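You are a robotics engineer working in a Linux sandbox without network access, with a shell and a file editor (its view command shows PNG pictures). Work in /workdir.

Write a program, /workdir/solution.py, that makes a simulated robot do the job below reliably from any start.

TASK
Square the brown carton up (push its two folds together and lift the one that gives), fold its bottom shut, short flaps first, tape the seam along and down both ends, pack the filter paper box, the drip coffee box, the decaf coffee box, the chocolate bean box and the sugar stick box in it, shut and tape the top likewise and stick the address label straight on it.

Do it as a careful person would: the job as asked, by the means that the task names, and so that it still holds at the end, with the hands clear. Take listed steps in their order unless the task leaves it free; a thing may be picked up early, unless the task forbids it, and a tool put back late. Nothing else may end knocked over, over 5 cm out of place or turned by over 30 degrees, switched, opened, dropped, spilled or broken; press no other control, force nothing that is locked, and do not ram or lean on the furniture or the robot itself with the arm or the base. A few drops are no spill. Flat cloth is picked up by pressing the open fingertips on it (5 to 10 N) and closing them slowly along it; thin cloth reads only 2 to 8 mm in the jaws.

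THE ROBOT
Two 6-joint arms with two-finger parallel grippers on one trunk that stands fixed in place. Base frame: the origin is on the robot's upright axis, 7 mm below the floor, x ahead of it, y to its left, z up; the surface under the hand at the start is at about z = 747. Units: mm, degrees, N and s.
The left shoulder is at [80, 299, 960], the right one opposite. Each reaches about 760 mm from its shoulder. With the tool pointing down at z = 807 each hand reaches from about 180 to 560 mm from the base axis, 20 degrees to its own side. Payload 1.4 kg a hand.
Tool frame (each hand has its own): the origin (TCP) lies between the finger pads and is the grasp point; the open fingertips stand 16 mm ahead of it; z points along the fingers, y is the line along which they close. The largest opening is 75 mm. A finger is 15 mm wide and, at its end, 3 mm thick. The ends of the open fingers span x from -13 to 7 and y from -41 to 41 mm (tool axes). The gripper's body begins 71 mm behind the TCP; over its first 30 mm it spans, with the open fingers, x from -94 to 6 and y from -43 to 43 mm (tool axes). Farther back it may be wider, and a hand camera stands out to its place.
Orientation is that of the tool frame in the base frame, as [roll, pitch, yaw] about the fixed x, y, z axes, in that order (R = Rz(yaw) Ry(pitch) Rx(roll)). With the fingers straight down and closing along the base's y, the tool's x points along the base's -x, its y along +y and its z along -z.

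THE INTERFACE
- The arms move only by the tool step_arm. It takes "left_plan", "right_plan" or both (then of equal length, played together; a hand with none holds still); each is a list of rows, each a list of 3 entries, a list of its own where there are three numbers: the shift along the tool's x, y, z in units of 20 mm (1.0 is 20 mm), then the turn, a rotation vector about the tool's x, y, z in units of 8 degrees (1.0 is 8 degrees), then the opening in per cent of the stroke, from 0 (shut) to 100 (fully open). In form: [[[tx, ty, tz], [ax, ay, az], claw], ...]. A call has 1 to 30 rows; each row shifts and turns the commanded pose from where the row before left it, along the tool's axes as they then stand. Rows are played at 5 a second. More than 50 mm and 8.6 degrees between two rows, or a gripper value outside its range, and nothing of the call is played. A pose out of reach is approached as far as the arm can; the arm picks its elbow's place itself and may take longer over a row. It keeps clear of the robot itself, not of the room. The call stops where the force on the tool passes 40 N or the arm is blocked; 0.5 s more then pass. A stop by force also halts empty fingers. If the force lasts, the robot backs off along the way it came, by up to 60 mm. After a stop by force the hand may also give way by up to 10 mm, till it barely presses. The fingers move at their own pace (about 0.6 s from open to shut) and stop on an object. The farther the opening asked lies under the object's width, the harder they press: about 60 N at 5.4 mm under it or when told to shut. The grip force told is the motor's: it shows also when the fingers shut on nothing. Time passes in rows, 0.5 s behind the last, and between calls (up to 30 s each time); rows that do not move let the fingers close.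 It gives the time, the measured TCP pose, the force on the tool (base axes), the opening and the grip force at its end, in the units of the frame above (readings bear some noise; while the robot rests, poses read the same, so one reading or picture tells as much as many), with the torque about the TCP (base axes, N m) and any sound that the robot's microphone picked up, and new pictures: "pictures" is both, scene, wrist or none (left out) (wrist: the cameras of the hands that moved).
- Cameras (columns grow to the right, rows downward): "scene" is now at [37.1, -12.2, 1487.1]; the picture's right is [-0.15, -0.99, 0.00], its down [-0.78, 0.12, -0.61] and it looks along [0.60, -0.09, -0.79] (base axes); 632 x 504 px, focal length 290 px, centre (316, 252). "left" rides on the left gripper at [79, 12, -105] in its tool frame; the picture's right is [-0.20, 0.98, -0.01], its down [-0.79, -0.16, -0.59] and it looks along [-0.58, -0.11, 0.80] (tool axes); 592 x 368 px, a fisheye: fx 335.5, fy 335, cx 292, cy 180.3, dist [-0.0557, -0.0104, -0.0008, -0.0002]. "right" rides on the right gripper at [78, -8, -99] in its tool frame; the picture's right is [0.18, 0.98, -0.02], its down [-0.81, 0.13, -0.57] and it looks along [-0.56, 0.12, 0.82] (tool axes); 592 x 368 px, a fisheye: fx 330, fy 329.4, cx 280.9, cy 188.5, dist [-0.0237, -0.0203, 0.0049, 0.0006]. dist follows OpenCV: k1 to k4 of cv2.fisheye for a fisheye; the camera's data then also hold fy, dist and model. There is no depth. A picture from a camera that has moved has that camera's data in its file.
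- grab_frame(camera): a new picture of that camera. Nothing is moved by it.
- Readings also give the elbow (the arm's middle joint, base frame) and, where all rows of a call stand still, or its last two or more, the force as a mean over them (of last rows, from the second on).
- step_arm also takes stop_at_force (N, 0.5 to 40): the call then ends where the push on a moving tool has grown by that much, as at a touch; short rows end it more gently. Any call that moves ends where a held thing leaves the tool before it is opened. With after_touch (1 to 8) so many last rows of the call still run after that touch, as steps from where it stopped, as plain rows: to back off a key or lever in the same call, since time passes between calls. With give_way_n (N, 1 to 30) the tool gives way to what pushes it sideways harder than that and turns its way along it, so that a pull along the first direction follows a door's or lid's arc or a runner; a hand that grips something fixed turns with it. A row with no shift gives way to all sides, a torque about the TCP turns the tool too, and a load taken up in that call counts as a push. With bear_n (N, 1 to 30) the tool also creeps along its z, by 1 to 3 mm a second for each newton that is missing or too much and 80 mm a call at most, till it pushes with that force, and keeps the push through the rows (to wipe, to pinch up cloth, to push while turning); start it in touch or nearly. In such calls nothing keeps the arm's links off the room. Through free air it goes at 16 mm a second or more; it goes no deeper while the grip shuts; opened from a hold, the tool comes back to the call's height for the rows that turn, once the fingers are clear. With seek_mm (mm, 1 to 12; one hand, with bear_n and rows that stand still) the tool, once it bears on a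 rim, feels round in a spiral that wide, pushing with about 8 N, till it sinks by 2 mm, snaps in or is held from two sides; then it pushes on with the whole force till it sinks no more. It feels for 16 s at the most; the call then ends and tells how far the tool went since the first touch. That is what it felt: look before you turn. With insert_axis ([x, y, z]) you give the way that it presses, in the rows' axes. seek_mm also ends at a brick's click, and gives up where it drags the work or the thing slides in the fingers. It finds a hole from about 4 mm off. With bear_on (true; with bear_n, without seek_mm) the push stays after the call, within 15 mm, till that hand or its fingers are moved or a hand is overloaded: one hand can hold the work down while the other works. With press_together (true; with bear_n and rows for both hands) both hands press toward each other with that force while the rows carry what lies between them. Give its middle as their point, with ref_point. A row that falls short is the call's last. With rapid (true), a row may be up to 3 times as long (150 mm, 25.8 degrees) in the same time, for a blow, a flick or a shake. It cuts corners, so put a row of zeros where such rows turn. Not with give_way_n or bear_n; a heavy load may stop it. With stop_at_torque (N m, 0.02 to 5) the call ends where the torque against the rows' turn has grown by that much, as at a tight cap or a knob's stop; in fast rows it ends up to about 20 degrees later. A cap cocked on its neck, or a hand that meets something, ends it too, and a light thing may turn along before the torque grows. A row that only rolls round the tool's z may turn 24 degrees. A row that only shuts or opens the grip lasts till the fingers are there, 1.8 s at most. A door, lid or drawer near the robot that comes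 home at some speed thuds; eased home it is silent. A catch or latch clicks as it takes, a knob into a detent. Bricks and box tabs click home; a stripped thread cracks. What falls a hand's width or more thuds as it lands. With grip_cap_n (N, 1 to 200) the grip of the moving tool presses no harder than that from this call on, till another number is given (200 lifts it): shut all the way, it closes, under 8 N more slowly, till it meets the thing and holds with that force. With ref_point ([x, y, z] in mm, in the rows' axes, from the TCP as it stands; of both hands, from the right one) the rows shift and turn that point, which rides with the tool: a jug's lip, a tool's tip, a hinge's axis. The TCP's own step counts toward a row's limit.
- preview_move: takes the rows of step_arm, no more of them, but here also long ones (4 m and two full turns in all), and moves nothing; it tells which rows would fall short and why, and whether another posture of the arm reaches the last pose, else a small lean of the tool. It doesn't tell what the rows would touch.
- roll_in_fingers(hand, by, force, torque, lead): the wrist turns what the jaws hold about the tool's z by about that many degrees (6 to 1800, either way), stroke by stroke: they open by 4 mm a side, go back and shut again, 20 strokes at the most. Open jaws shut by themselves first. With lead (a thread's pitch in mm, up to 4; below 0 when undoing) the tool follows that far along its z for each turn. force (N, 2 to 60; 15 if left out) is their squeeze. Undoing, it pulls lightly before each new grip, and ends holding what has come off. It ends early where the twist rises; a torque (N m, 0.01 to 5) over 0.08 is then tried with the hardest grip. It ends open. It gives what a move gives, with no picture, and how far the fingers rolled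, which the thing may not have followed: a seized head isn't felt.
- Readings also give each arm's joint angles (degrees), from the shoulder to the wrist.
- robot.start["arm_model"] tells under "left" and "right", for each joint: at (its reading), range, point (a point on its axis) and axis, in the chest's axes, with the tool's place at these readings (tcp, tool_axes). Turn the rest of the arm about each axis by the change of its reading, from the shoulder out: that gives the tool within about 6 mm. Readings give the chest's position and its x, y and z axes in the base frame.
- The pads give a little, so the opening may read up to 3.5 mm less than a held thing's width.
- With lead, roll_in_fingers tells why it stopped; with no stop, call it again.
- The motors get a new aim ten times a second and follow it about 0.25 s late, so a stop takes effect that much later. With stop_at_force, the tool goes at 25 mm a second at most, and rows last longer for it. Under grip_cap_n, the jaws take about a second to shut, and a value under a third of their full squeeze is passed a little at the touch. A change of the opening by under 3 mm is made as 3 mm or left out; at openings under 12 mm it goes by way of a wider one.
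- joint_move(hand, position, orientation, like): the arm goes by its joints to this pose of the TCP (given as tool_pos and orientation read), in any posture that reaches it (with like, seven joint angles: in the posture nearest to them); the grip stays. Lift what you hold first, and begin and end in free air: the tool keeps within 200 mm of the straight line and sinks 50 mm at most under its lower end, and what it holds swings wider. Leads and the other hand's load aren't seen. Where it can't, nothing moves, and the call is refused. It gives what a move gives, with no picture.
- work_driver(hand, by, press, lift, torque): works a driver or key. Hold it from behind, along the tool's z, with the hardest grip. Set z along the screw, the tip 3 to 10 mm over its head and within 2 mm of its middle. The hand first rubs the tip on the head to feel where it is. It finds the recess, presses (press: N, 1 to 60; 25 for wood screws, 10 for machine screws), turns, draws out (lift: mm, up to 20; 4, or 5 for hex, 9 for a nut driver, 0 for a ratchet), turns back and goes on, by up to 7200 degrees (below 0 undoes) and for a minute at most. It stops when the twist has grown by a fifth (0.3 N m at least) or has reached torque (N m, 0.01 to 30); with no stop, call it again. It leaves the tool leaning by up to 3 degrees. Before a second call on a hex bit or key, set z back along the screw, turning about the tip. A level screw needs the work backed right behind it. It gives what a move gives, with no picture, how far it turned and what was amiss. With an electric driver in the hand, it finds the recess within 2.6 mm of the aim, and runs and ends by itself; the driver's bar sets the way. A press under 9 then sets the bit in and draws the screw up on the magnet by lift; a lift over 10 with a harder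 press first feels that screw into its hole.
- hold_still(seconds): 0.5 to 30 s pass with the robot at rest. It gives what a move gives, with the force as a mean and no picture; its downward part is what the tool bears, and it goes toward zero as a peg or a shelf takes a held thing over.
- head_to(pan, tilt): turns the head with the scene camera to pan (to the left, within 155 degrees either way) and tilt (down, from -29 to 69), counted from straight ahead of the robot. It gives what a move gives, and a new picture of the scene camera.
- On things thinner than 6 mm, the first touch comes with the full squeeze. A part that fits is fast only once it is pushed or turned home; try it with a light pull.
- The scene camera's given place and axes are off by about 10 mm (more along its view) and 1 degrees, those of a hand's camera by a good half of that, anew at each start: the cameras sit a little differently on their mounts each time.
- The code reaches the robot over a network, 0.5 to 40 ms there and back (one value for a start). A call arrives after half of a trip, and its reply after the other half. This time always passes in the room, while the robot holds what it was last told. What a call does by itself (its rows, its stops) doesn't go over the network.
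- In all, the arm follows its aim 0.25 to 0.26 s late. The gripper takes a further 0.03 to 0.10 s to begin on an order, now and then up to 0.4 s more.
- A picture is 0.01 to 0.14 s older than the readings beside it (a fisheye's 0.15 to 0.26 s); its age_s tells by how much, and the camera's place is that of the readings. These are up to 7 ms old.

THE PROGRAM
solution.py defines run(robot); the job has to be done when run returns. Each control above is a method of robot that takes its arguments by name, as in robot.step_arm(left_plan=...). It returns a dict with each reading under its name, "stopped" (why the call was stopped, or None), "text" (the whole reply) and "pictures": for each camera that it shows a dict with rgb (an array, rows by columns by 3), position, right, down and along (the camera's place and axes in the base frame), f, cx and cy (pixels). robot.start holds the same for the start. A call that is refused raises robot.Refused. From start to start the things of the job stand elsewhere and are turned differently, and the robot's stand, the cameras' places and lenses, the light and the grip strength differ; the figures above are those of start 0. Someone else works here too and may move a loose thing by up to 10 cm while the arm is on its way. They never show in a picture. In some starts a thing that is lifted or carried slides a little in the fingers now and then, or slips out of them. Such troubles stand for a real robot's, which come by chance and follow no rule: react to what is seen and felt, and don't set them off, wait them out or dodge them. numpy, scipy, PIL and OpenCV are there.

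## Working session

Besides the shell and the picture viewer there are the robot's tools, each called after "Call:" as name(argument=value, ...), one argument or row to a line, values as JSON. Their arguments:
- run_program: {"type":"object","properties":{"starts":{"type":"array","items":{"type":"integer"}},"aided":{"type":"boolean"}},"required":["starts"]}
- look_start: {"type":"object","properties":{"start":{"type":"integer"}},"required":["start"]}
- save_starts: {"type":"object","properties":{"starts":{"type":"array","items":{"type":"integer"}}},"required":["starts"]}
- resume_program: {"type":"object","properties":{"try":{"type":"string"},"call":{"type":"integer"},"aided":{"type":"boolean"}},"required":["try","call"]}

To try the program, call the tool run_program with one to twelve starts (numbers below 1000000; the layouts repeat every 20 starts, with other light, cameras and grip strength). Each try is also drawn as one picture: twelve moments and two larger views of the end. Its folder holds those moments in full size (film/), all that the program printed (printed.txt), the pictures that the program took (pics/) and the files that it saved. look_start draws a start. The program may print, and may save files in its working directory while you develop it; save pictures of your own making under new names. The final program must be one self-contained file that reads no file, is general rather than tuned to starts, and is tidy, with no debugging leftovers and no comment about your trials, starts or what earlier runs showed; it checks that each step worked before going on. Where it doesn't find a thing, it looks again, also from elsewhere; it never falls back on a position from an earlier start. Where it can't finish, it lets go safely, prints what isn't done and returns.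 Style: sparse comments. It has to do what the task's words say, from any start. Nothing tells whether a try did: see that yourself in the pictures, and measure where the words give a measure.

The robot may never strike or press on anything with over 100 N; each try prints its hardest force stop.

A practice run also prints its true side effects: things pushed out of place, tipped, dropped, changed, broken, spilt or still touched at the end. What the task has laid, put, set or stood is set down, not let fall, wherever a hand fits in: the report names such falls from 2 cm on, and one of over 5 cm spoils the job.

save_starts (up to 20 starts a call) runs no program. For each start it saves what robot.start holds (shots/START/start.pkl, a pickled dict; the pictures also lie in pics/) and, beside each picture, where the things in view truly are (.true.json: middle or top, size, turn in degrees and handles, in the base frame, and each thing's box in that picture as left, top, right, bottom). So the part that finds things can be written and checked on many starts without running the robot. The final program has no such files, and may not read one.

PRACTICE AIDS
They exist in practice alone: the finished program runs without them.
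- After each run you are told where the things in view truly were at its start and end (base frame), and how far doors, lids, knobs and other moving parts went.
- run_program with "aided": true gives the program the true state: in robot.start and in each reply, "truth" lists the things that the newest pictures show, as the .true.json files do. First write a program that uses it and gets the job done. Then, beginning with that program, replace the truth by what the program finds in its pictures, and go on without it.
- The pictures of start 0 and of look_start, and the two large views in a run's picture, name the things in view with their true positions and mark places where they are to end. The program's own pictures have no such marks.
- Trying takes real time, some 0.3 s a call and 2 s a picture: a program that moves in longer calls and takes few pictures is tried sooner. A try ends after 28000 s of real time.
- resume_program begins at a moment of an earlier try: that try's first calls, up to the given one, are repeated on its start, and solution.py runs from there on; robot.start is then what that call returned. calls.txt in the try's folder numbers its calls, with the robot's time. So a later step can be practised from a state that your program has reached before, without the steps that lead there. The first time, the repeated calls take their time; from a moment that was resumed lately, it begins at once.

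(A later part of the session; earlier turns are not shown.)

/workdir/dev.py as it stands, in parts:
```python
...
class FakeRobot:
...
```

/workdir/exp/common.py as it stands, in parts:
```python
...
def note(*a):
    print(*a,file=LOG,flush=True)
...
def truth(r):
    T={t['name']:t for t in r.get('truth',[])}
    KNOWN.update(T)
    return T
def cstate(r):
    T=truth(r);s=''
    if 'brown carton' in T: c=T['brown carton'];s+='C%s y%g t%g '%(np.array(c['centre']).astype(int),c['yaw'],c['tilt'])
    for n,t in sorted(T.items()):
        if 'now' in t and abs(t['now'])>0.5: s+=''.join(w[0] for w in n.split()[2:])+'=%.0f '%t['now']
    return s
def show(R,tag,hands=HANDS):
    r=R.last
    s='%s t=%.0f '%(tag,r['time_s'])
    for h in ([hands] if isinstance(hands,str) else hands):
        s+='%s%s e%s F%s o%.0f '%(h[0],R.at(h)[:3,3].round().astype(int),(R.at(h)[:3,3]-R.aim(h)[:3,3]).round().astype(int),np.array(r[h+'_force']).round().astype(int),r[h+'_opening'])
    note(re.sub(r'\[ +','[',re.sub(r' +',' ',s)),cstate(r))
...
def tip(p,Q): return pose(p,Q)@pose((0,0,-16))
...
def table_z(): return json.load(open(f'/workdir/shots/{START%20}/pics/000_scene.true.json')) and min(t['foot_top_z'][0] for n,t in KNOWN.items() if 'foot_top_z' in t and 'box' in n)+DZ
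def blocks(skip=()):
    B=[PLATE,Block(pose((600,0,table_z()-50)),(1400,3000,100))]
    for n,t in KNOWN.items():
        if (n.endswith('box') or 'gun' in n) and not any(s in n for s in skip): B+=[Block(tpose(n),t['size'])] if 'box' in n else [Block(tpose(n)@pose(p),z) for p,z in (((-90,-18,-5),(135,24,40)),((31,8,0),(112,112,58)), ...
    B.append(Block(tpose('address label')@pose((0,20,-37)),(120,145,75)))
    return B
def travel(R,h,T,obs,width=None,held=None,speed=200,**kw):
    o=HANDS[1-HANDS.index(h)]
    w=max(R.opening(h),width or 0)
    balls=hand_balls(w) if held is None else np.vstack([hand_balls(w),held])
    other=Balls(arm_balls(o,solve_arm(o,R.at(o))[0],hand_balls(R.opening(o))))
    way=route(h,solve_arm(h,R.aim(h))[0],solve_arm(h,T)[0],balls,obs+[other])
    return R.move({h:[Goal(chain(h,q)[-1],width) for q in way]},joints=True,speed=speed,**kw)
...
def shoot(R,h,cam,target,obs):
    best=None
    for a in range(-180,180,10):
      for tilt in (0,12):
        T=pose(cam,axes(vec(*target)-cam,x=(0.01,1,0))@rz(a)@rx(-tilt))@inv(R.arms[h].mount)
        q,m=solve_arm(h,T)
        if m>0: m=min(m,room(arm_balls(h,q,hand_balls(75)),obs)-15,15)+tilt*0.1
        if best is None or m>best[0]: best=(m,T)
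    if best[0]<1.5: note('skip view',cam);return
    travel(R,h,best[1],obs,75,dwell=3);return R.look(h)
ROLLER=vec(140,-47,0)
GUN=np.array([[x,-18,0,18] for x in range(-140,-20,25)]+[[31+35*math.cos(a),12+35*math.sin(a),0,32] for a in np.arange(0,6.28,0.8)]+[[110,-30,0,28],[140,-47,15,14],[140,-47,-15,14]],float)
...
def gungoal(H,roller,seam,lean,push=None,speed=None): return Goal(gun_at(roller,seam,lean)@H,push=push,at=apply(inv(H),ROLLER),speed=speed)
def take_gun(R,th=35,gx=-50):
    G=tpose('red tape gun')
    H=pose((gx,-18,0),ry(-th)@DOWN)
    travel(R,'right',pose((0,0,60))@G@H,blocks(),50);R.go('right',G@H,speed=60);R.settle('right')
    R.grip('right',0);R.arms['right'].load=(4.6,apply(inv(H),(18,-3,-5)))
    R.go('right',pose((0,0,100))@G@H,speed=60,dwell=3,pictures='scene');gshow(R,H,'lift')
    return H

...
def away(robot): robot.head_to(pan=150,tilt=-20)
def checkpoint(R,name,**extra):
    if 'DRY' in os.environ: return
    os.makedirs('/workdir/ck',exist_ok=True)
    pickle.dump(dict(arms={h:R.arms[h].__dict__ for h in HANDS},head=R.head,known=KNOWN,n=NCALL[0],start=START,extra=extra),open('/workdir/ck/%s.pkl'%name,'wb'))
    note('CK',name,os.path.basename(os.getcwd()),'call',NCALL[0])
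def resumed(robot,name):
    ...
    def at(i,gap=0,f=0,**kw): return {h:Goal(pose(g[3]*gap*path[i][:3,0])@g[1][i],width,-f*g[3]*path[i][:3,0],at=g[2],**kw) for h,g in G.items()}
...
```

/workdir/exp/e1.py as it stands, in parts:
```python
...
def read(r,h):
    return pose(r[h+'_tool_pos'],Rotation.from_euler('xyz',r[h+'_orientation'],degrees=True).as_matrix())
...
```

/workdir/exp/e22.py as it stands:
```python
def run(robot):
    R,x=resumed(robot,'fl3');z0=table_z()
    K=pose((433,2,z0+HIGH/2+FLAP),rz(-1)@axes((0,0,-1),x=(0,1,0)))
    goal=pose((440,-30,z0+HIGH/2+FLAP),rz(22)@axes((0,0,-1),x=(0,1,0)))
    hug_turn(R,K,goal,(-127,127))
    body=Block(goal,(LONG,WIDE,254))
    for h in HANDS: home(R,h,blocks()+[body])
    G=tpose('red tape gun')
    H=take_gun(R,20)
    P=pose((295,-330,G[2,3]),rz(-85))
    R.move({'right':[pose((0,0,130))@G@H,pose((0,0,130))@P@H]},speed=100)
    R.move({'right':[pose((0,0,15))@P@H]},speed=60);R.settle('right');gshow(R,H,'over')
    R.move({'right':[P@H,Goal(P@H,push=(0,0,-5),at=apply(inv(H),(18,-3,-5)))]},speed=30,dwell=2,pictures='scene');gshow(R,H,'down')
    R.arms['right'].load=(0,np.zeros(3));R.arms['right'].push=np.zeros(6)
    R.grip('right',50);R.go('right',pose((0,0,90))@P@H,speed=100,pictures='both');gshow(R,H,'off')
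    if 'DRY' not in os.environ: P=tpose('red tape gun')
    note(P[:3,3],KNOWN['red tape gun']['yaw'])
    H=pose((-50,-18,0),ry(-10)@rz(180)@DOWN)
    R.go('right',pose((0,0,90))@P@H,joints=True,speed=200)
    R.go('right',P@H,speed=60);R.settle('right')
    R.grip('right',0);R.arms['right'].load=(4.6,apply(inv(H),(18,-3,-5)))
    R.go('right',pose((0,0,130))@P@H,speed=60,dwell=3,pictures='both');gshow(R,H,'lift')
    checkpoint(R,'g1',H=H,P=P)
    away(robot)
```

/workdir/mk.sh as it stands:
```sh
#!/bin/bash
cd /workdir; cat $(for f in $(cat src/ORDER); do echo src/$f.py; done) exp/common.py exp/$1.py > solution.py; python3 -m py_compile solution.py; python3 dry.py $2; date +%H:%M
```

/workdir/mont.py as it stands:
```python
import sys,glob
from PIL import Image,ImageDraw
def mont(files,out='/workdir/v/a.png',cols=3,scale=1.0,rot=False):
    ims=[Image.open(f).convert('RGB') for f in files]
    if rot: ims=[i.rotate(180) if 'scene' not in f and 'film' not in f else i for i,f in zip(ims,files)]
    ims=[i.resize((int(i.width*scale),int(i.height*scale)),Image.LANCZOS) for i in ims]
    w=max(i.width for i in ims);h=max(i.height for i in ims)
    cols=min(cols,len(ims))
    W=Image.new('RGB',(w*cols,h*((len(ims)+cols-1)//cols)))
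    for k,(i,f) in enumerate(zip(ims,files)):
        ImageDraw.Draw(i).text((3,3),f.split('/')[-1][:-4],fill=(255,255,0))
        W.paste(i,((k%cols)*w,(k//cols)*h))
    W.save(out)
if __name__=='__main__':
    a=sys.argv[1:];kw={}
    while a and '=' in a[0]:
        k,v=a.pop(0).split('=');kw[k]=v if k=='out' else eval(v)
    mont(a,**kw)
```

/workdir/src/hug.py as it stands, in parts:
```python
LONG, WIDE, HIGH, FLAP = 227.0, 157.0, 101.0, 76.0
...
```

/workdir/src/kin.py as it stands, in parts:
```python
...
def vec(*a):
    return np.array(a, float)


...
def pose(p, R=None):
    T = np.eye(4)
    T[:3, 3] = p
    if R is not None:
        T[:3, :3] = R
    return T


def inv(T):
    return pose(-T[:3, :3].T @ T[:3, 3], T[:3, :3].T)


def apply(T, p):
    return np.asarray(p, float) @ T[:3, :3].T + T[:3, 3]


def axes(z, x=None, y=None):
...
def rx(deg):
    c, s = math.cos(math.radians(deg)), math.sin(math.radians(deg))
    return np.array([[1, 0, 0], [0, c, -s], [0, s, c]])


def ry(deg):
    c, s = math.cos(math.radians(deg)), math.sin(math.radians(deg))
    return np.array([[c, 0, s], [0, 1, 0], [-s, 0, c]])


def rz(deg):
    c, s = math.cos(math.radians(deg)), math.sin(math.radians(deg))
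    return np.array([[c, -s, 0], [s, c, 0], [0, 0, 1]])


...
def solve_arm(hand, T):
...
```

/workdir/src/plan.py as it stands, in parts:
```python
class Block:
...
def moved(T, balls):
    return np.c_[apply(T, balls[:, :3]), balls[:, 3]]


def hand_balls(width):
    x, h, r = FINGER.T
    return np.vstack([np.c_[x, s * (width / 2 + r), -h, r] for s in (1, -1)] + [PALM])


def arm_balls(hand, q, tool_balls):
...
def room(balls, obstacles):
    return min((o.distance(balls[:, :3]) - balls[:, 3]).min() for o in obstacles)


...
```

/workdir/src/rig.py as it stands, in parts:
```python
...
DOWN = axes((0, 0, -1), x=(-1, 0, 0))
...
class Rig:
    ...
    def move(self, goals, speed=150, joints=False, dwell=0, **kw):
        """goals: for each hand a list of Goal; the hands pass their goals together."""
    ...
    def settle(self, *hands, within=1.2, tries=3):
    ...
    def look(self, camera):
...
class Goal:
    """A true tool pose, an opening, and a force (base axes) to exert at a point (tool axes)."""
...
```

```bash
cd /workdir && python3 - <<'E'
s=open('exp/e22.py').read()
s=s.replace("H=take_gun(R,20)\n    P=pose((295,-330,G[2,3]),rz(-85))","""H=take_gun(R,5)
    H2=pose((-50,-18,0),ry(-10)@rz(180)@DOWN);obs=blocks(['gun'])+[body]
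    def sc(P):
        m=room(moved(P,GUN),obs[:1]+obs[2:])
        for h in (H,H2):
            for z in (0,100):
                q,k=solve_arm('right',pose((0,0,z))@P@h);m=min(m,2*k,room(arm_balls('right',q,hand_balls(50)),obs[:1]+obs[2:]))
        return m
    P=max((pose((x,y,G[2,3]),rz(a)) for x in (285,300,320) for y in range(-260,-140,15) for a in range(-85,-30,5)),key=sc);note('P',P[:3,3],P[:2,0],sc(P))""")
open('exp/e22.py','w').write(s)
E
./mk.sh e22; grep ^P /tmp/dry_start0/log.txt
```

```text
hug [(16, 35, 24), (12, 115, -35)]
    tq [0.0, -0.01, -0.01] roller [ 626. -313.  906.]
P [ 285. -230.  772.] [ 0.2 -1. ] 27.370740869848603
    tq [0.0, -0.01, -0.01] roller [ 267. -376.  791.]
    tq [0.0, -0.01, -0.01] roller [ 257. -377.  766.]
    tq [0.0, -0.01, -0.01] roller [ 266. -374.  864.]
[ 285. -230.  772.] 6.0
    tq [0.0, -0.01, -0.01] roller [ 265. -384.  921.]
    tq [0.0, -0.01, -0.01] roller [ 265. -384.  921.]
dry ok
02:12
P [ 285. -230.  772.] [ 0.2 -1. ] 27.370740869848603
```

Call:
resume_program(
  try="038_start0",
  call=83,
  aided=true,
)

```text
start 0: the program ran to its end; ended at 267 s after 29 calls; force stops 0; side effects: mo gun is still touched; picture: runs/040_start0/film.png
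truly, at the start (base frame, mm): brown carton middle [436.0, 54.0, 748.0], turned -94.0 degrees; filter paper box middle [618.0, 102.0, 761.0], turned 123.0 degrees; brown carton inside top [392.0, 57.0, 825.0], turned -94.0 degrees; drip coffee box middle [556.0, 224.0, 767.0], turned -10.0 degrees; decaf coffee box middle [620.0, 367.0, 767.0], turned 90.0 degrees; chocolate bean box middle [439.0, 298.0, 764.0], turned 178.0 degrees; sugar stick box middle [324.0, 360.0, 762.0], turned 8.0 degrees; address label middle [374.0, -428.0, 822.0], turned -94.0 degrees; brown carton back bottom flap middle [338.0, -90.0, 758.0], turned to 0.0 degrees (shut 90.0, open 0.0); brown carton front bottom flap middle [348.0, 60.0, 748.0], turned to 0.0 degrees (shut 90.0, open 0.0); brown carton back wall middle [427.0, -95.0, 758.0], turned to 178.0 degrees (shut 90.0, open 0.0); brown carton left bottom flap middle [354.0, 95.0, 755.0], turned to 0.0 degrees (shut 90.0, open 0.0); brown carton left wall middle [439.0, 89.0, 755.0], turned to 2.0 degrees (shut 90.0, open 0.0); brown carton back top flap middle [516.0, -101.0, 758.0], turned to 0.0 degrees (shut 90.0, open 0.0); brown carton front top flap middle [525.0, 49.0, 748.0], turned to 0.0 degrees (shut 90.0, open 0.0); brown carton left top flap middle [523.0, 84.0, 755.0], turned to 0.0 degrees (shut 90.0, open 0.0)
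truly, at the end (base frame, mm): brown carton middle [373.0, -64.0, 873.0], turned -67.0 degrees; filter paper box middle [623.0, 99.0, 761.0], turned 122.0 degrees; brown carton inside top [444.0, -34.0, 918.0], turned -67.0 degrees; drip coffee box middle [556.0, 224.0, 767.0], turned -10.0 degrees; decaf coffee box middle [620.0, 367.0, 767.0], turned 90.0 degrees; chocolate bean box middle [439.0, 298.0, 764.0], turned 178.0 degrees; sugar stick box middle [324.0, 360.0, 762.0], turned 8.0 degrees; red tape gun middle [292.0, -238.0, 904.0], turned -81.0 degrees; brown carton front bottom flap middle [401.0, -52.0, 947.0], turned to 52.2 degrees (shut 90.0, open 0.0); brown carton front top flap middle [374.0, -64.0, 784.0], turned to 1.1 degrees (shut 90.0, open 0.0); brown carton right bottom flap middle [475.0, -104.0, 918.0], turned to 92.7 degrees (shut 90.0, open 0.0); brown carton right wall middle [489.0, -139.0, 873.0], turned to 87.8 degrees (shut 90.0, open 0.0); brown carton right top flap middle [489.0, -139.0, 788.0], turned to 0.4 degrees (shut 90.0, open 0.0); brown carton left bottom flap middle [415.0, 31.0, 918.0], turned to 93.0 degrees (shut 90.0, open 0.0); brown carton back bottom flap middle [490.0, -20.0, 949.0], turned to 48.8 degrees (shut 90.0, open 0.0); brown carton left wall middle [401.0, 66.0, 873.0], turned to 87.8 degrees (shut 90.0, open 0.0)
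truly, parts that move: brown carton back bottom flap turns from 90 (shut) to 0 (open) degrees: 0 at the start, 0 to 48.8 on the way, 48.8 at the end; brown carton front bottom flap turns from 90 (shut) to 0 (open) degrees: 0 at the start, 0 to 52.2 on the way, 52.2 at the end; brown carton back wall turns from 90 (shut) to 0 (open) degrees: 178 at the start, 92.1 to 178 on the way, 92.2 at the end; brown carton left bottom flap turns from 90 (shut) to 0 (open) degrees: 0 at the start, 0 to 94.2 on the way, 93 at the end; brown carton left wall turns from 90 (shut) to 0 (open) degrees: 2 at the start, 2 to 88 on the way, 87.8 at the end; brown carton back top flap turns from 90 (shut) to 0 (open) degrees: 0 at the start, -0.3 to 0 on the way, 0 at the end; brown carton front top flap turns from 90 (shut) to 0 (open) degrees: 0 at the start, 0 to 2 on the way, 1.1 at the end; brown carton left top flap turns from 90 (shut) to 0 (open) degrees: 0 at the start, 0 to 1.1 on the way, 1.1 at the end
```

```bash
cd /workdir && ./L 1 110 | tail -n +7
```

```text
lift t=237 l[290 463 959] e[0 2 -1] F[1 0 -1] o50 r[420 -308 871] e[0 -2 -1] F[0 0 -4] o22  C[373 -64 873] y-6
    tq [-0.13, 0.3, 0.0] roller [ 612. -317.  871.] cerr [ 3. -6. -1.] herr [ 3. -5. -1.] tilt 0
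P [ 285. -230.  772.] [ 0.2 -1. ] 27.370740869848603
over t=245 l[290 463 959] e[0 2 -1] F[0 0 0] o50 r[257 -185 787] e[-2 -1 0] F[1 0 -5] o22  C[373 -64 873] y-67
    tq [0.33, 0.12, 0.01] roller [ 262. -377.  787.] cerr [ 6.  4. -4.] herr [ 6.  5. -3.] tilt 1
down t=247 l[290 463 959] e[0 2 -1] F[1 -1 0] o50 r[257 -186 774] e[-2 -2 2] F[-1 0 11] o22  C[373 -64 873] y-
    tq [-0.14, 0.27, 0.05] roller [ 262. -378.  776.] cerr [ 6.  5. -3.] herr [ 7.  5. -2.] tilt 0
off t=251 l[290 463 959] e[0 2 -1] F[0 0 -2] o50 r[260 -185 863] e[1 -1 1] F[0 -1 0] o50  C[373 -64 873] y-67 
    tq [0.01, 0.01, 0.0] roller [ 266. -377.  863.] cerr [  8.   1. -91.] herr [  8.   2. -91.] tilt 0
[ 289. -238.  772.] -80.0
lift t=264 l[290 463 959] e[0 2 -1] F[1 0 -1] o50 r[262 -192 902] e[-1 0 0] F[0 0 -4] o22  C[373 -64 873] y-67
    tq [0.32, 0.12, 0.03] roller [ 268. -384.  901.] cerr [ 1.  3. -2.] herr [ 1.  5. -1.] tilt 1
CK g1 040_start0 call 111
```

```bash
cd /workdir && cat >> exp/common.py <<'E'
def hold_goal(F,y,z,width,f=0,x=0): return Goal(F@tip((x,y,z),axes(rx(-50)@vec(0,0,-1),x=(0,1,0))),width,push=vec(0,0,-f))
def names(R): note([n for n in truth(R.last) if 'carton' not in n and 'box' not in n])
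E
cat > exp/e23.py <<'E'
def run(robot):
    R,x=resumed(robot,'g1');z0=table_z();H=x['H']
    F=pose((440,-30,z0+179),rz(23));seam=23-90
    body=Block(F@pose((0,0,-60)),(WIDE,LONG,234))
    def gun(y,z,lean,push=(0,0,0),**kw): return gungoal(H,apply(F,(0,y,z)),seam,lean,F[:3,:3]@push,**kw)
    def do(tag,*G,**kw):
        R.move({'right':list(G)},pictures='both',speed=40,dwell=3,**kw);show(R,tag,'right');note('   ',apply(inv(F)@R.at('right')@inv(H),ROLLER).round(),(R.last['right_force']@F[:3,:3]).round(),R.last['right_wrist_torque'])
    travel(R,'left',hold_goal(F,40,70,70).T,blocks(['gun'])+[body],70)
    R.move({'left':[hold_goal(F,40,40,70),hold_goal(F,40,25,60,8),hold_goal(F,40,15,50,11),hold_goal(F,40,4,40,13)]},speed=30,dwell=3,pictures='both');show(R,'hold','left')
    travel(R,'right',gun(-160,-45,5).T,blocks(['gun'])+[body],held=moved(inv(H),GUN),speed=120)
    R.settle('right')
    checkpoint(R,'g2',H=H,P=x['P'],F=F)
    do('near',gun(-135,-45,5))
    do('touch',gun(-125,-45,5),gun(-125,-45,5,(0,4,0)))
    do('up',gun(-125,-15,5,(0,4,0)))
    do('up2',gun(-125,0,10,(0,3,0)),gun(-120,11,20,(0,2,-2)))
    do('top',gun(-100,12,35,(0,0,-5)))
    do('top2',gun(-60,12,40,(0,0,-5)))
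    names(R)
    away(robot)
E
./mk.sh e23
```

```text
    [  22. -137.  -11.] [ 0. -1.  0.] [0.0, -0.01, -0.01]
    [ 16. -79. -13.] [ 0. -1.  0.] [0.0, -0.01, -0.01]
    [ 30. -80.  41.] [ 0. -1.  0.] [0.0, -0.01, -0.01]
    [ 23. -99.  34.] [ 0. -1.  0.] [0.0, -0.01, -0.01]
    [  2. -96.   8.] [ 0. -1.  0.] [0.0, -0.01, -0.01]
    [  4. -52.  10.] [ 0. -1.  0.] [0.0, -0.01, -0.01]
[]
[]
dry ok
02:14
```

Call:
resume_program(
  try="040_start0",
  call=111,
  aided=true,
)

```text
start 0: the program ran to its end; ended at 298 s after 13 calls; force stops 0; side effects: mo carton front bottom is still touched; mo gun is still touched; picture: runs/041_start0/film.png
truly, at the start (base frame, mm): brown carton middle [436.0, 54.0, 748.0], turned -94.0 degrees; filter paper box middle [618.0, 102.0, 761.0], turned 123.0 degrees; brown carton inside top [392.0, 57.0, 825.0], turned -94.0 degrees; drip coffee box middle [556.0, 224.0, 767.0], turned -10.0 degrees; decaf coffee box middle [620.0, 367.0, 767.0], turned 90.0 degrees; chocolate bean box middle [439.0, 298.0, 764.0], turned 178.0 degrees; sugar stick box middle [324.0, 360.0, 762.0], turned 8.0 degrees; address label middle [374.0, -428.0, 822.0], turned -94.0 degrees; brown carton back bottom flap middle [338.0, -90.0, 758.0], turned to 0.0 degrees (shut 90.0, open 0.0); brown carton front bottom flap middle [348.0, 60.0, 748.0], turned to 0.0 degrees (shut 90.0, open 0.0); brown carton back wall middle [427.0, -95.0, 758.0], turned to 178.0 degrees (shut 90.0, open 0.0); brown carton left bottom flap middle [354.0, 95.0, 755.0], turned to 0.0 degrees (shut 90.0, open 0.0); brown carton left wall middle [439.0, 89.0, 755.0], turned to 2.0 degrees (shut 90.0, open 0.0); brown carton back top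 flap middle [516.0, -101.0, 758.0], turned to 0.0 degrees (shut 90.0, open 0.0); brown carton front top flap middle [525.0, 49.0, 748.0], turned to 0.0 degrees (shut 90.0, open 0.0); brown carton left top flap middle [523.0, 84.0, 755.0], turned to 0.0 degrees (shut 90.0, open 0.0)
truly, at the end (base frame, mm): brown carton middle [373.0, -64.0, 873.0], turned -67.0 degrees; filter paper box middle [623.0, 99.0, 761.0], turned 122.0 degrees; brown carton inside top [444.0, -34.0, 918.0], turned -67.0 degrees; chocolate bean box middle [439.0, 298.0, 764.0], turned 178.0 degrees; sugar stick box middle [324.0, 360.0, 762.0], turned 8.0 degrees; brown carton left bottom flap middle [414.0, 31.0, 918.0], turned to 93.0 degrees (shut 90.0, open 0.0); brown carton front bottom flap middle [408.0, -49.0, 924.0], turned to 90.4 degrees (shut 90.0, open 0.0); brown carton back bottom flap middle [481.0, -23.0, 924.0], turned to 90.0 degrees (shut 90.0, open 0.0); red tape gun middle [444.0, -48.0, 1077.0], turned -68.0 degrees; brown carton left wall middle [400.0, 67.0, 873.0], turned to 88.0 degrees (shut 90.0, open 0.0); brown carton back wall middle [516.0, -8.0, 873.0], turned to 92.0 degrees (shut 90.0, open 0.0); brown carton left top flap middle [401.0, 66.0, 788.0], turned to 1.1 degrees (shut 90.0, open 0.0); brown carton back top flap middle [516.0, -8.0, 784.0], turned to 0.2 degrees (shut 90.0, open 0.0); carton leaflet middle [790.0, -43.0, 879.0], turned -94.0 degrees
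truly, parts that move: brown carton back bottom flap turns from 90 (shut) to 0 (open) degrees: 0 at the start, 0 to 90 on the way, 90 at the end; brown carton front bottom flap turns from 90 (shut) to 0 (open) degrees: 0 at the start, 0 to 90.4 on the way, 90.4 at the end; brown carton back wall turns from 90 (shut) to 0 (open) degrees: 178 at the start, 92 to 178 on the way, 92 at the end; brown carton left bottom flap turns from 90 (shut) to 0 (open) degrees: 0 at the start, 0 to 94.2 on the way, 93 at the end; brown carton left wall turns from 90 (shut) to 0 (open) degrees: 2 at the start, 2 to 88 on the way, 88 at the end; brown carton back top flap turns from 90 (shut) to 0 (open) degrees: 0 at the start, -0.3 to 0.2 on the way, 0.2 at the end; brown carton front top flap turns from 90 (shut) to 0 (open) degrees: 0 at the start, 0 to 2 on the way, 0.9 at the end; brown carton left top flap turns from 90 (shut) to 0 (open) degrees: 0 at the start, 0 to 1.1 on the way, 1.1 at the end
```

```bash
cd /workdir && ./L 1 170; ls runs/041_start0/pics | head -40 | tr '\n' ' '
```

```text
runs/041_start0
hold t=274 l[416 21 930] e[-3 3 -6] F[-2 1 15] o39  C[373 -64 873] y-67 t90 bbf=89 bw=92 fbf=90 ftf=1 lbf=93 ltf=1 lw=88 rbf=93 rw=88 
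CK g2 041_start0 call 117
near t=283 r[496 -163 1069] e[-1 3 0] F[1 1 -3] o22  C[373 -64 873] y-67 t90 bbf=89 bw=92 fbf=90 lbf=93 ltf=1 lw=88 rbf=93 rw=88 
    [  -0. -131.  -45.] [ 1.  0. -3.] [0.08, 0.02, -0.02]
  !call 119  heard: rip
touch t=285 r[494 -157 1070] e[0 -1 1] F[3 -4 -3] o22  C[373 -64 873] y-67 t90 bbf=89 bw=92 fbf=90 lbf=93 ltf=1 lw=88 rbf=93 rw=88 
    [  -0. -125.  -44.] [ 1. -4. -3.] [-0.73, -0.23, 0.02]
  !call 120  heard: rip
up t=287 r[494 -157 1098] e[1 0 -1] F[2 -4 -6] o22  C[373 -64 873] y-67 t90 bbf=89 bw=92 fbf=90 lbf=93 ltf=1 lw=88 rbf=93 
    [   0. -125.  -16.] [ 1. -4. -6.] [-0.55, -0.23, 0.03]
up2 t=290 r[467 -90 1122] e[-5 16 1] F[-1 0 -2] o22  C[373 -64 873] y-67 t90 bbf=89 bw=92 fbf=90 lbf=93 ltf=1 lw=88 rbf=93 
    [  5. -93.  10.] [-1.  0. -2.] [0.17, 0.09, -0.02]
  !call 122  heard: rip
top t=293 r[445 -40 1103] e[-1 4 -3] F[-2 -1 1] o22  C[373 -64 873] y-67 t90 bbf=90 bw=92 fbf=90 ftf=1 lbf=93 ltf=1 lw=88 
    [  1. -95.   8.] [-2. -0.  1.] [-0.11, 0.04, 0.0]
  !call 123  heard: rip
top2 t=295 r[427 1 1096] e[2 -6 -3] F[1 -3 -1] o22  C[373 -64 873] y-67 t90 bbf=90 bw=92 fbf=90 ftf=1 lbf=93 ltf=1 lw=88 
    [ -3. -66.   9.] [-1. -3. -1.] [0.03, 0.04, 0.0]
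['red tape gun']
153_right.json 153_right.png 153_scene.json 153_scene.png 155_left.json 155_left.png 155_scene.json 155_scene.png 160_right.json 160_right.png 160_scene.json 160_scene.png 161_right.json 161_right.png 161_scene.json 161_scene.png 162_right.json 162_right.png 162_scene.json 162_scene.png 163_right.json 163_right.png 163_scene.json 163_scene.png 164_right.json 164_right.png 164_scene.json 164_scene.png 165_right.json 165_right.png 165_scene.json 165_scene.png 166_scene.json 166_scene.png 
```

```bash
cd /workdir && P=runs/041_start0/pics; python3 mont.py cols=3 $P/16[0-5]_right.png
```

```text
(no output)
```

View /workdir/v/a.png

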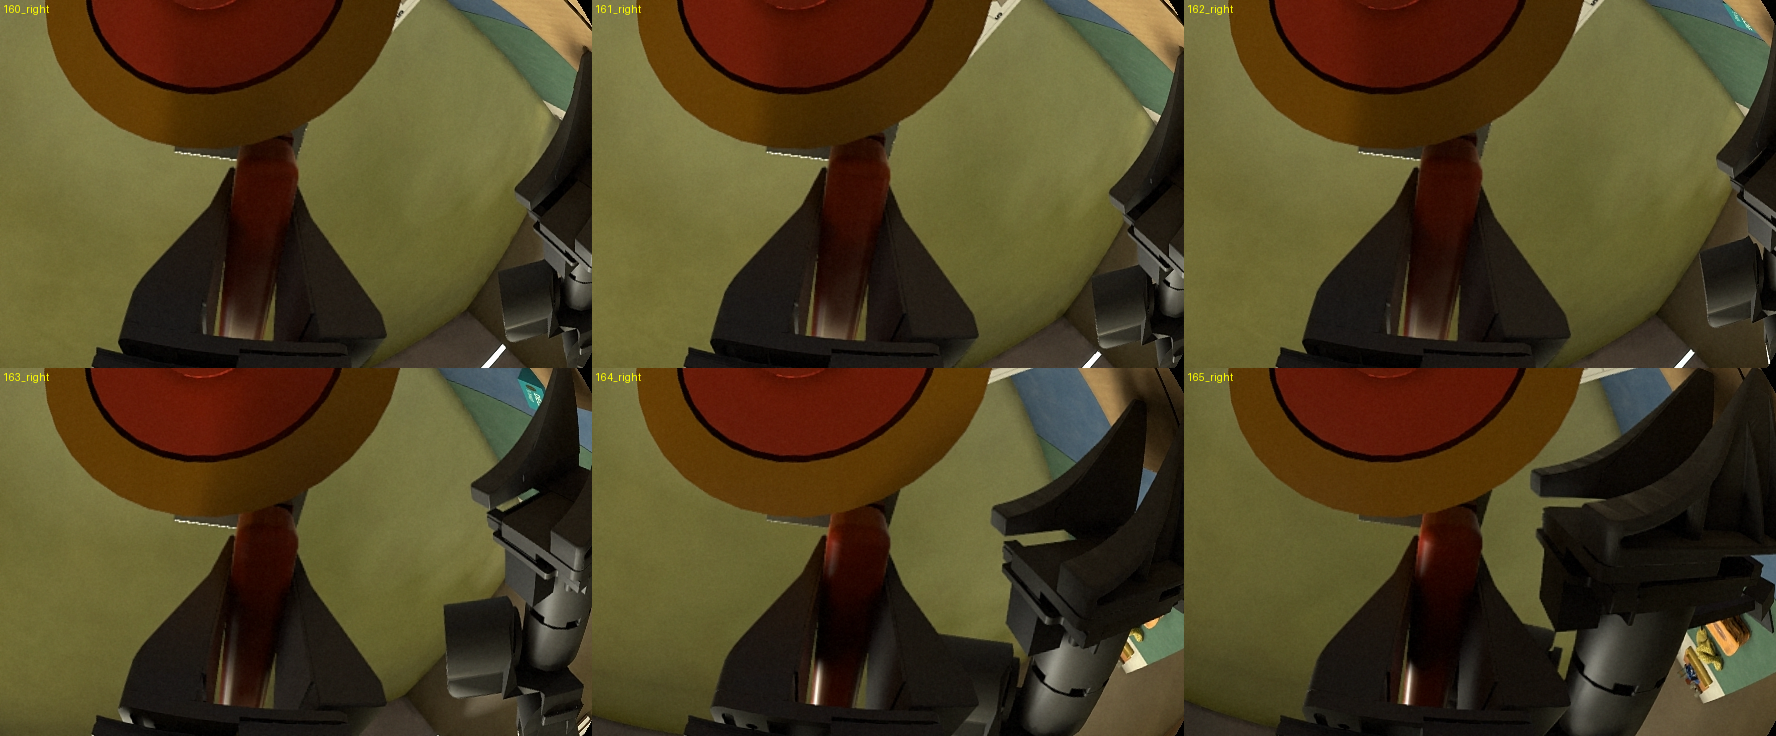

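View /workdir/runs/041_start0/film.png

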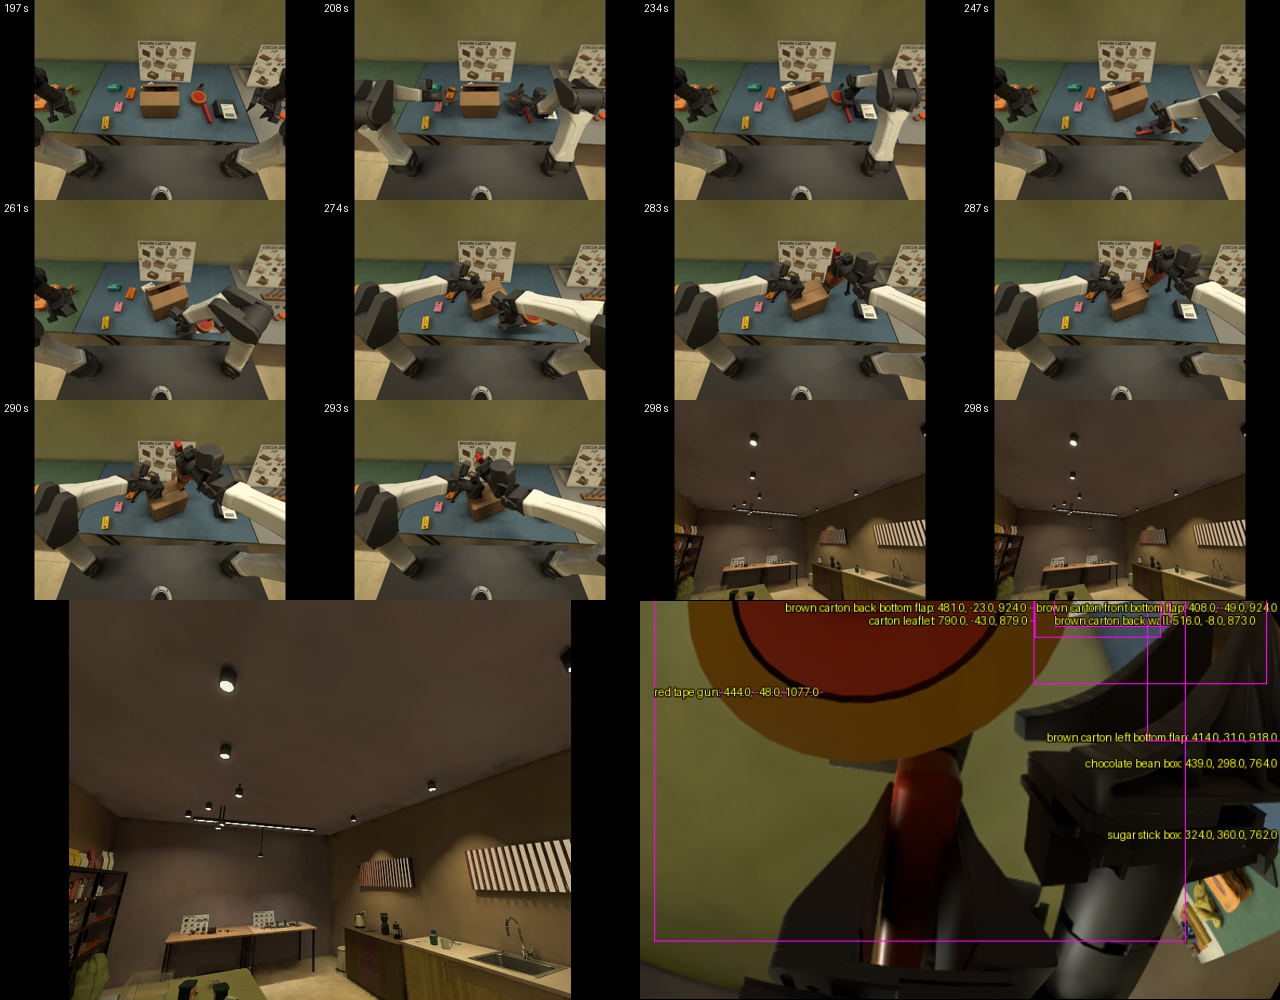

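```bash
cd /workdir && cat > exp/e24.py <<'E'
def run(robot):
    R,x=resumed(robot,'g2');z0=table_z();H=x['H'];F=x['F'];seam=23-90
    body=Block(F@pose((0,0,-90)),(WIDE,LONG,179))
    def gun(y,z,lean,push=(0,0,0),**kw): return gungoal(H,apply(F,(0,y,z)),seam,lean,F[:3,:3]@push,**kw)
    def do(tag,*G,**kw):
        R.move({'right':list(G)},pictures='scene',speed=40,dwell=3,**kw);note(tag,apply(inv(F)@R.at('right')@inv(H),ROLLER).round(),(R.last['right_force']@F[:3,:3]).round(),(R.last['right_wrist_torque']@F[:3,0]).round(2),cstate(R.last)[:60])
    do('up',gun(-125,-45,5),gun(-125,-45,5,(0,3,0)),gun(-125,-15,5,(0,3,0)))
    do('top',gun(-125,0,10,(0,2,0)),gun(-120,11,20,(0,1,-2)),gun(-100,12,30,(0,0,-5)),gun(-60,12,30,(0,0,-6)))
    R.move({'left':[hold_goal(F,40,4,40),hold_goal(F,70,40,40),hold_goal(F,160,40,40)]},speed=60,dwell=3,pictures='both');show(R,'left off','left')
    shoot(R,'left',apply(F,(230,300,60)),apply(F,(0,100,-10)),blocks(['gun'])+[body])
    for y in (-20,30,70,100): do('y%d'%y,gun(y,12,45,(0,0,-6)));R.look('left')
    do('edge',gun(113,12,50,(0,0,-4)));R.look('left')
    checkpoint(R,'g3',**x)
    do('corner',gun(122,8,55,(0,-1,-1)),gun(125,0,55,(0,-1,0)));R.look('left')
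    do('down',gun(125,-45,55,(0,-1,0)));R.look('left')
    checkpoint(R,'g4',**x)
    for l in (40,25,10): do('cut%d'%l,gun(125+max(0,26*math.cos(math.radians(l))-12*math.sin(math.radians(l))-12),-45,l,(0,-1,0)));R.look('left')
    do('off',gun(170,-45,10));R.look('left')
    away(robot)
E
./mk.sh e24
```

```text
y100 [  0. 115.  -2.] [ 0. -1.  0.] -0.0 
edge [  3. 123.  12.] [ 0. -1.  0.] -0.0 
corner [ -3. 115.  23.] [ 0. -1.  0.] -0.0 
down [ -4. 113. -25.] [ 0. -1.  0.] -0.0 
cut40 [  5. 113. -17.] [ 0. -1.  0.] -0.0 
cut25 [ 11. 123. -15.] [ 0. -1.  0.] -0.0 
cut10 [ 22. 137.  -5.] [ 0. -1.  0.] -0.0 
off [ 20. 188. -10.] [ 0. -1.  0.] -0.0 
off [ 20. 188. -10.] [ 0. -1.  0.] -0.0 
dry ok
02:17
```

Call:
resume_program(
  try="041_start0",
  call=117,
  aided=true,
)

```text
start 0: the program crashed; ended at 301 s after 9 calls; force stops 0; side effects: mo gun is still touched; picture: runs/042_start0/film.png
truly, at the start (base frame, mm): brown carton middle [436.0, 54.0, 748.0], turned -94.0 degrees; filter paper box middle [618.0, 102.0, 761.0], turned 123.0 degrees; brown carton inside top [392.0, 57.0, 825.0], turned -94.0 degrees; drip coffee box middle [556.0, 224.0, 767.0], turned -10.0 degrees; decaf coffee box middle [620.0, 367.0, 767.0], turned 90.0 degrees; chocolate bean box middle [439.0, 298.0, 764.0], turned 178.0 degrees; sugar stick box middle [324.0, 360.0, 762.0], turned 8.0 degrees; address label middle [374.0, -428.0, 822.0], turned -94.0 degrees; brown carton back bottom flap middle [338.0, -90.0, 758.0], turned to 0.0 degrees (shut 90.0, open 0.0); brown carton front bottom flap middle [348.0, 60.0, 748.0], turned to 0.0 degrees (shut 90.0, open 0.0); brown carton back wall middle [427.0, -95.0, 758.0], turned to 178.0 degrees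 (shut 90.0, open 0.0); brown carton left bottom flap middle [354.0, 95.0, 755.0], turned to 0.0 degrees (shut 90.0, open 0.0); brown carton left wall middle [439.0, 89.0, 755.0], turned to 2.0 degrees (shut 90.0, open 0.0); brown carton back top flap middle [516.0, -101.0, 758.0], turned to 0.0 degrees (shut 90.0, open 0.0); brown carton front top flap middle [525.0, 49.0, 748.0], turned to 0.0 degrees (shut 90.0, open 0.0); brown carton left top flap middle [523.0, 84.0, 755.0], turned to 0.0 degrees (shut 90.0, open 0.0)
truly, at the end (base frame, mm): brown carton middle [374.0, -64.0, 873.0], turned -67.0 degrees; filter paper box middle [623.0, 99.0, 761.0], turned 122.0 degrees; brown carton inside top [444.0, -34.0, 918.0], turned -67.0 degrees; drip coffee box middle [556.0, 224.0, 767.0], turned -10.0 degrees; decaf coffee box middle [620.0, 367.0, 767.0], turned 90.0 degrees; chocolate bean box middle [439.0, 298.0, 764.0], turned 178.0 degrees; sugar stick box middle [324.0, 360.0, 762.0], turned 8.0 degrees; red tape gun middle [406.0, 37.0, 1070.0], turned -74.0 degrees; brown carton left wall middle [401.0, 67.0, 873.0], turned to 87.8 degrees (shut 90.0, open 0.0); brown carton left bottom flap middle [415.0, 31.0, 918.0], turned to 93.0 degrees (shut 90.0, open 0.0); brown carton front bottom flap middle [409.0, -49.0, 924.0], turned to 90.4 degrees (shut 90.0, open 0.0); brown carton back bottom flap middle [482.0, -23.0, 924.0], turned to 90.1 degrees (shut 90.0, open 0.0); brown carton left top flap middle [401.0, 66.0, 788.0], turned to 1.1 degrees (shut 90.0, open 0.0); brown carton back wall middle [517.0, -8.0, 873.0], turned to 92.2 degrees (shut 90.0, open 0.0); brown carton right bottom flap middle [476.0, -103.0, 918.0], turned to 92.7 degrees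 (shut 90.0, open 0.0); brown carton back top flap middle [516.0, -8.0, 784.0], turned to 0.3 degrees (shut 90.0, open 0.0)
truly, parts that move: brown carton back bottom flap turns from 90 (shut) to 0 (open) degrees: 0 at the start, 0 to 90.1 on the way, 90.1 at the end; brown carton front bottom flap turns from 90 (shut) to 0 (open) degrees: 0 at the start, 0 to 90.4 on the way, 90.4 at the end; brown carton back wall turns from 90 (shut) to 0 (open) degrees: 178 at the start, 92.2 to 178 on the way, 92.2 at the end; brown carton left bottom flap turns from 90 (shut) to 0 (open) degrees: 0 at the start, 0 to 93 on the way, 93 at the end; brown carton left wall turns from 90 (shut) to 0 (open) degrees: 2 at the start, 2 to 87.8 on the way, 87.8 at the end; brown carton back top flap turns from 90 (shut) to 0 (open) degrees: 0 at the start, 0 to 0.3 on the way, 0.3 at the end; brown carton front top flap turns from 90 (shut) to 0 (open) degrees: 0 at the start, 0 to 1.1 on the way, 0.8 at the end; brown carton left top flap turns from 90 (shut) to 0 (open) degrees: 0 at the start, 0 to 1.1 on the way, 1.1 at the end
Traceback (most recent call last):
  File "solution.py", line 902, in run
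    for y in (-20,30,70,100): do('y%d'%y,gun(y,12,45,(0,0,-6)));R.look('left')
                              ~~^^^^^^^^^^^^^^^^^^^^^^^^^^^^^^^
  File "solution.py", line 897, in do
    R.move({'right':list(G)},pictures='scene',speed=40,dwell=3,**kw);note(tag,apply(inv(F)@R.at('right')@inv(H),ROLLER).round(),(R.last['right_force']@F[:3,:3]).round(),(R.last['right_wrist_torque']@F[:3,0]).round(2),cstate(R.last)[:60])
    ~~~~~~^^^^^^^^^^^^^^^^^^^^^^^^^^^^^^^^^^^^^^^^^^^^^^^^^^^^^^^^^^
  File "solution.py", line 343, in move
    return self.play(paths, **kw)
           ~~~~~~~~~^^^^^^^^^^^^^
  File "solution.py", line 299, in play
    raise Trouble(reply["stopped"] or "an arm fell short of its goal")
<run_path>.Trouble: an arm fell short of its goal
```

```bash
cd /workdir && ./L 1 150; python3 mont.py cols=4 scale=0.65 $(ls runs/042_start0/pics/*_left.png | tail -12)
```

```text
runs/042_start0
  !call 118  heard: rip
up [   0. -126.  -14.] [ 1. -3. -5.] -0.48 C[373 -64 873] y-67 t90 bbf=89 bw=92 fbf=90 lbf=93 ltf=1 lw=
  !call 119  heard: snap, rip, rip
top [ -3. -64.   8.] [-1. -1.  1.] -0.25 C[374 -64 873] y-67 t90 bbf=90 bw=92 fbf=90 ftf=1 lbf=93 ltf
left off t=294 l[372 131 971] e[0 3 -1] F[1 0 0] o39  C[374 -64 873] y-67 t90 bbf=90 bw=92 fbf=90 ftf=1 lbf=93 ltf=1 lw=88 
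skip view [534.5 336.  982. ]
  !call 121  heard: rip, rip
y-20 [ -3. -24.   9.] [-0. -1.  1.] -0.33 C[374 -64 873] y-67 t90 bbf=90 bw=92 fbf=90 ftf=1 lbf=93 ltf
  !call 123  heard: rip
y30 [-9. 13. 10.] [-1. -6. -0.] -0.18 C[374 -64 873] y-67 t90 bbf=90 bw=92 fbf=90 ftf=1 lbf=93 ltf
  !call 125  right hand out of reach, : row 4 (row 4: the arm would meet the other arm; short by 7.0 mm and 0.0 degrees)
resync refused it found no way there; nothing moved
```

View /workdir/v/a.png

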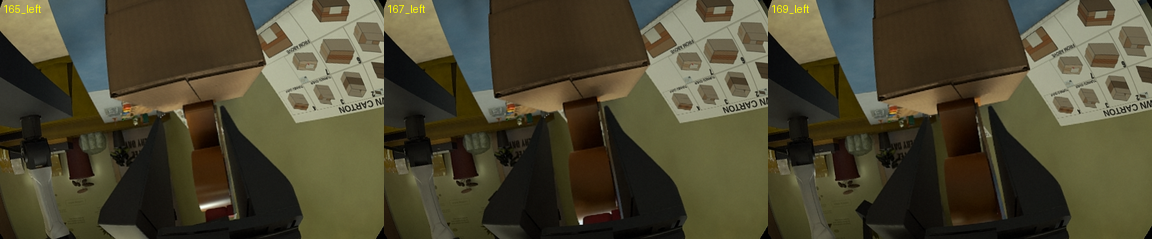

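```bash
cd /workdir && python3 - <<'E'
s=open('exp/e24.py').read()
s=s.replace("apply(F,(230,300,60)),apply(F,(0,100,-10))","vec(560,290,1000),apply(F,(0,60,-10))")
s=s.replace("gun(-120,11,20,(0,1,-2)),gun(-100,12,30,(0,0,-5)),gun(-60,12,30,(0,0,-6)))","gun(-120,11,25,(0,1,-2)),gun(-108,12,40,(0,0,-5)),gun(-70,12,40,(0,0,-6)))")
open('exp/e24.py','w').write(s)
E
./mk.sh e24 | tail -2; grep skip /tmp/dry_start0/log.txt
```

```text
dry ok
02:19
skip view [ 560.  290. 1000.]
```

```bash
cd /workdir && cat > t2.py <<'E'
from dev import *
R=Rig(FakeRobot(0)) if 'FakeRobot' in globals() else None
F=pose((440,-30,743+179),rz(23));tg=apply(F,(0,60,-10))
for x in (380,430,480,530):
  for z in (880,1000):
    out=[]
    for y in (280,340,400,460):
        cam=vec(x,y,z);best=(-99,)
        for a in range(-180,180,20):
          for tilt in (-15,0,15):
           for pan in (-25,0,25):
            T=pose(cam,axes(tg-cam,x=(0.01,1,0))@rz(a)@rx(-tilt)@ry(pan))@inv(R.arms['left'].mount)
            q,m=solve_arm('left',T);best=max(best,(round(m),a,tilt,pan,round(q[0])))
        out.append(best)
    print(x,z,out)
E
python3 t2.py
```

```text
380 880 [(55, -40, -15, 25, 8), (52, -40, -15, 25, -1), (48, -40, -15, 25, -10), (46, -40, -15, 25, -19)]
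380 1000 [(63, 80, -15, 25, 19), (61, 80, -15, 25, 8), (59, 80, -15, 25, -4), (51, 80, -15, 25, -15)]
430 880 [(52, -100, -15, 25, 8), (48, -100, -15, 25, 0), (45, -100, -15, 25, -9), (43, -100, -15, 25, -17)]
430 1000 [(65, 120, -15, 25, 18), (60, 120, -15, 25, 7), (53, 120, -15, 25, -4), (44, 120, -15, 25, -15)]
480 880 [(45, -120, -15, 25, 7), (43, -140, -15, 25, -1), (41, -140, -15, 25, -9), (40, -140, -15, 25, -16)]
480 1000 [(52, 160, -15, 25, 14), (51, 140, -15, 25, 6), (47, 140, -15, 25, -4), (40, 140, -15, 25, -13)]
530 880 [(37, -140, -15, 25, 5), (36, -140, -15, 25, -2), (34, -140, -15, 25, -9), (32, -140, -15, 25, -17)]
530 1000 [(42, -180, -15, 25, 11), (41, -180, -15, 25, 2), (37, -180, -15, 25, -7), (32, -180, -15, 25, -15)]
```

```bash
cd /workdir && python3 - <<'E'
s=open('exp/common.py').read()
s=s.replace("""for tilt in (0,12):
        T=pose(cam,axes(vec(*target)-cam,x=(0.01,1,0))@rz(a)@rx(-tilt))""","""for tilt,pan in ((0,0),(12,0),(0,20),(0,-20),(-10,20),(-10,-20)):
        T=pose(cam,axes(vec(*target)-cam,x=(0.01,1,0))@rz(a)@rx(-tilt)@ry(pan))""")
open('exp/common.py','w').write(s)
E
sed -i 's/vec(560,290,1000)/vec(500,370,1000)/' exp/e24.py; ./mk.sh e24 | tail -2; grep skip /tmp/dry_start0/log.txt
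```

```text
dry ok
02:19
```

Call:
resume_program(
  try="041_start0",
  call=117,
  aided=true,
)

```text
start 0: the program ran to its end; ended at 326 s after 28 calls; force stops 0; side effects: mo gun is still touched; picture: runs/043_start0/film.png
truly, at the start (base frame, mm): brown carton middle [436.0, 54.0, 748.0], turned -94.0 degrees; filter paper box middle [618.0, 102.0, 761.0], turned 123.0 degrees; brown carton inside top [392.0, 57.0, 825.0], turned -94.0 degrees; drip coffee box middle [556.0, 224.0, 767.0], turned -10.0 degrees; decaf coffee box middle [620.0, 367.0, 767.0], turned 90.0 degrees; chocolate bean box middle [439.0, 298.0, 764.0], turned 178.0 degrees; sugar stick box middle [324.0, 360.0, 762.0], turned 8.0 degrees; address label middle [374.0, -428.0, 822.0], turned -94.0 degrees; brown carton back bottom flap middle [338.0, -90.0, 758.0], turned to 0.0 degrees (shut 90.0, open 0.0); brown carton front bottom flap middle [348.0, 60.0, 748.0], turned to 0.0 degrees (shut 90.0, open 0.0); brown carton back wall middle [427.0, -95.0, 758.0], turned to 178.0 degrees (shut 90.0, open 0.0); brown carton left bottom flap middle [354.0, 95.0, 755.0], turned to 0.0 degrees (shut 90.0, open 0.0); brown carton left wall middle [439.0, 89.0, 755.0], turned to 2.0 degrees (shut 90.0, open 0.0); brown carton back top flap middle [516.0, -101.0, 758.0], turned to 0.0 degrees (shut 90.0, open 0.0); brown carton front top flap middle [525.0, 49.0, 748.0], turned to 0.0 degrees (shut 90.0, open 0.0); brown carton left top flap middle [523.0, 84.0, 755.0], turned to 0.0 degrees (shut 90.0, open 0.0)
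truly, at the end (base frame, mm): filter paper box middle [623.0, 99.0, 761.0], turned 122.0 degrees; brown carton inside top [447.0, -41.0, 918.0], turned -66.0 degrees; drip coffee box middle [556.0, 224.0, 767.0], turned -10.0 degrees; decaf coffee box middle [620.0, 367.0, 767.0], turned 90.0 degrees; chocolate bean box middle [439.0, 298.0, 764.0], turned 178.0 degrees; red tape gun middle [385.0, 104.0, 1031.0], turned -61.0 degrees; brown carton left bottom flap middle [417.0, 24.0, 918.0], turned to 92.9 degrees (shut 90.0, open 0.0); brown carton left wall middle [403.0, 59.0, 873.0], turned to 87.8 degrees (shut 90.0, open 0.0); brown carton front bottom flap middle [411.0, -56.0, 924.0], turned to 90.4 degrees (shut 90.0, open 0.0); brown carton back bottom flap middle [484.0, -30.0, 924.0], turned to 89.9 degrees (shut 90.0, open 0.0); brown carton back wall middle [519.0, -15.0, 873.0], turned to 92.2 degrees (shut 90.0, open 0.0); brown carton left top flap middle [403.0, 59.0, 788.0], turned to 1.1 degrees (shut 90.0, open 0.0); brown carton back top flap middle [519.0, -15.0, 784.0], turned to 0.2 degrees (shut 90.0, open 0.0); carton leaflet middle [790.0, -43.0, 879.0], turned -94.0 degrees
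truly, parts that move: brown carton back bottom flap turns from 90 (shut) to 0 (open) degrees: 0 at the start, 0 to 89.9 on the way, 89.9 at the end; brown carton front bottom flap turns from 90 (shut) to 0 (open) degrees: 0 at the start, 0 to 90.4 on the way, 90.4 at the end; brown carton back wall turns from 90 (shut) to 0 (open) degrees: 178 at the start, 92.2 to 178 on the way, 92.2 at the end; brown carton left bottom flap turns from 90 (shut) to 0 (open) degrees: 0 at the start, 0 to 93 on the way, 92.9 at the end; brown carton left wall turns from 90 (shut) to 0 (open) degrees: 2 at the start, 2 to 87.8 on the way, 87.8 at the end; brown carton back top flap turns from 90 (shut) to 0 (open) degrees: 0 at the start, 0 to 0.2 on the way, 0.2 at the end; brown carton front top flap turns from 90 (shut) to 0 (open) degrees: 0 at the start, 0 to 0.9 on the way, 0.9 at the end; brown carton left top flap turns from 90 (shut) to 0 (open) degrees: 0 at the start, 0 to 1.1 on the way, 1.1 at the end
```

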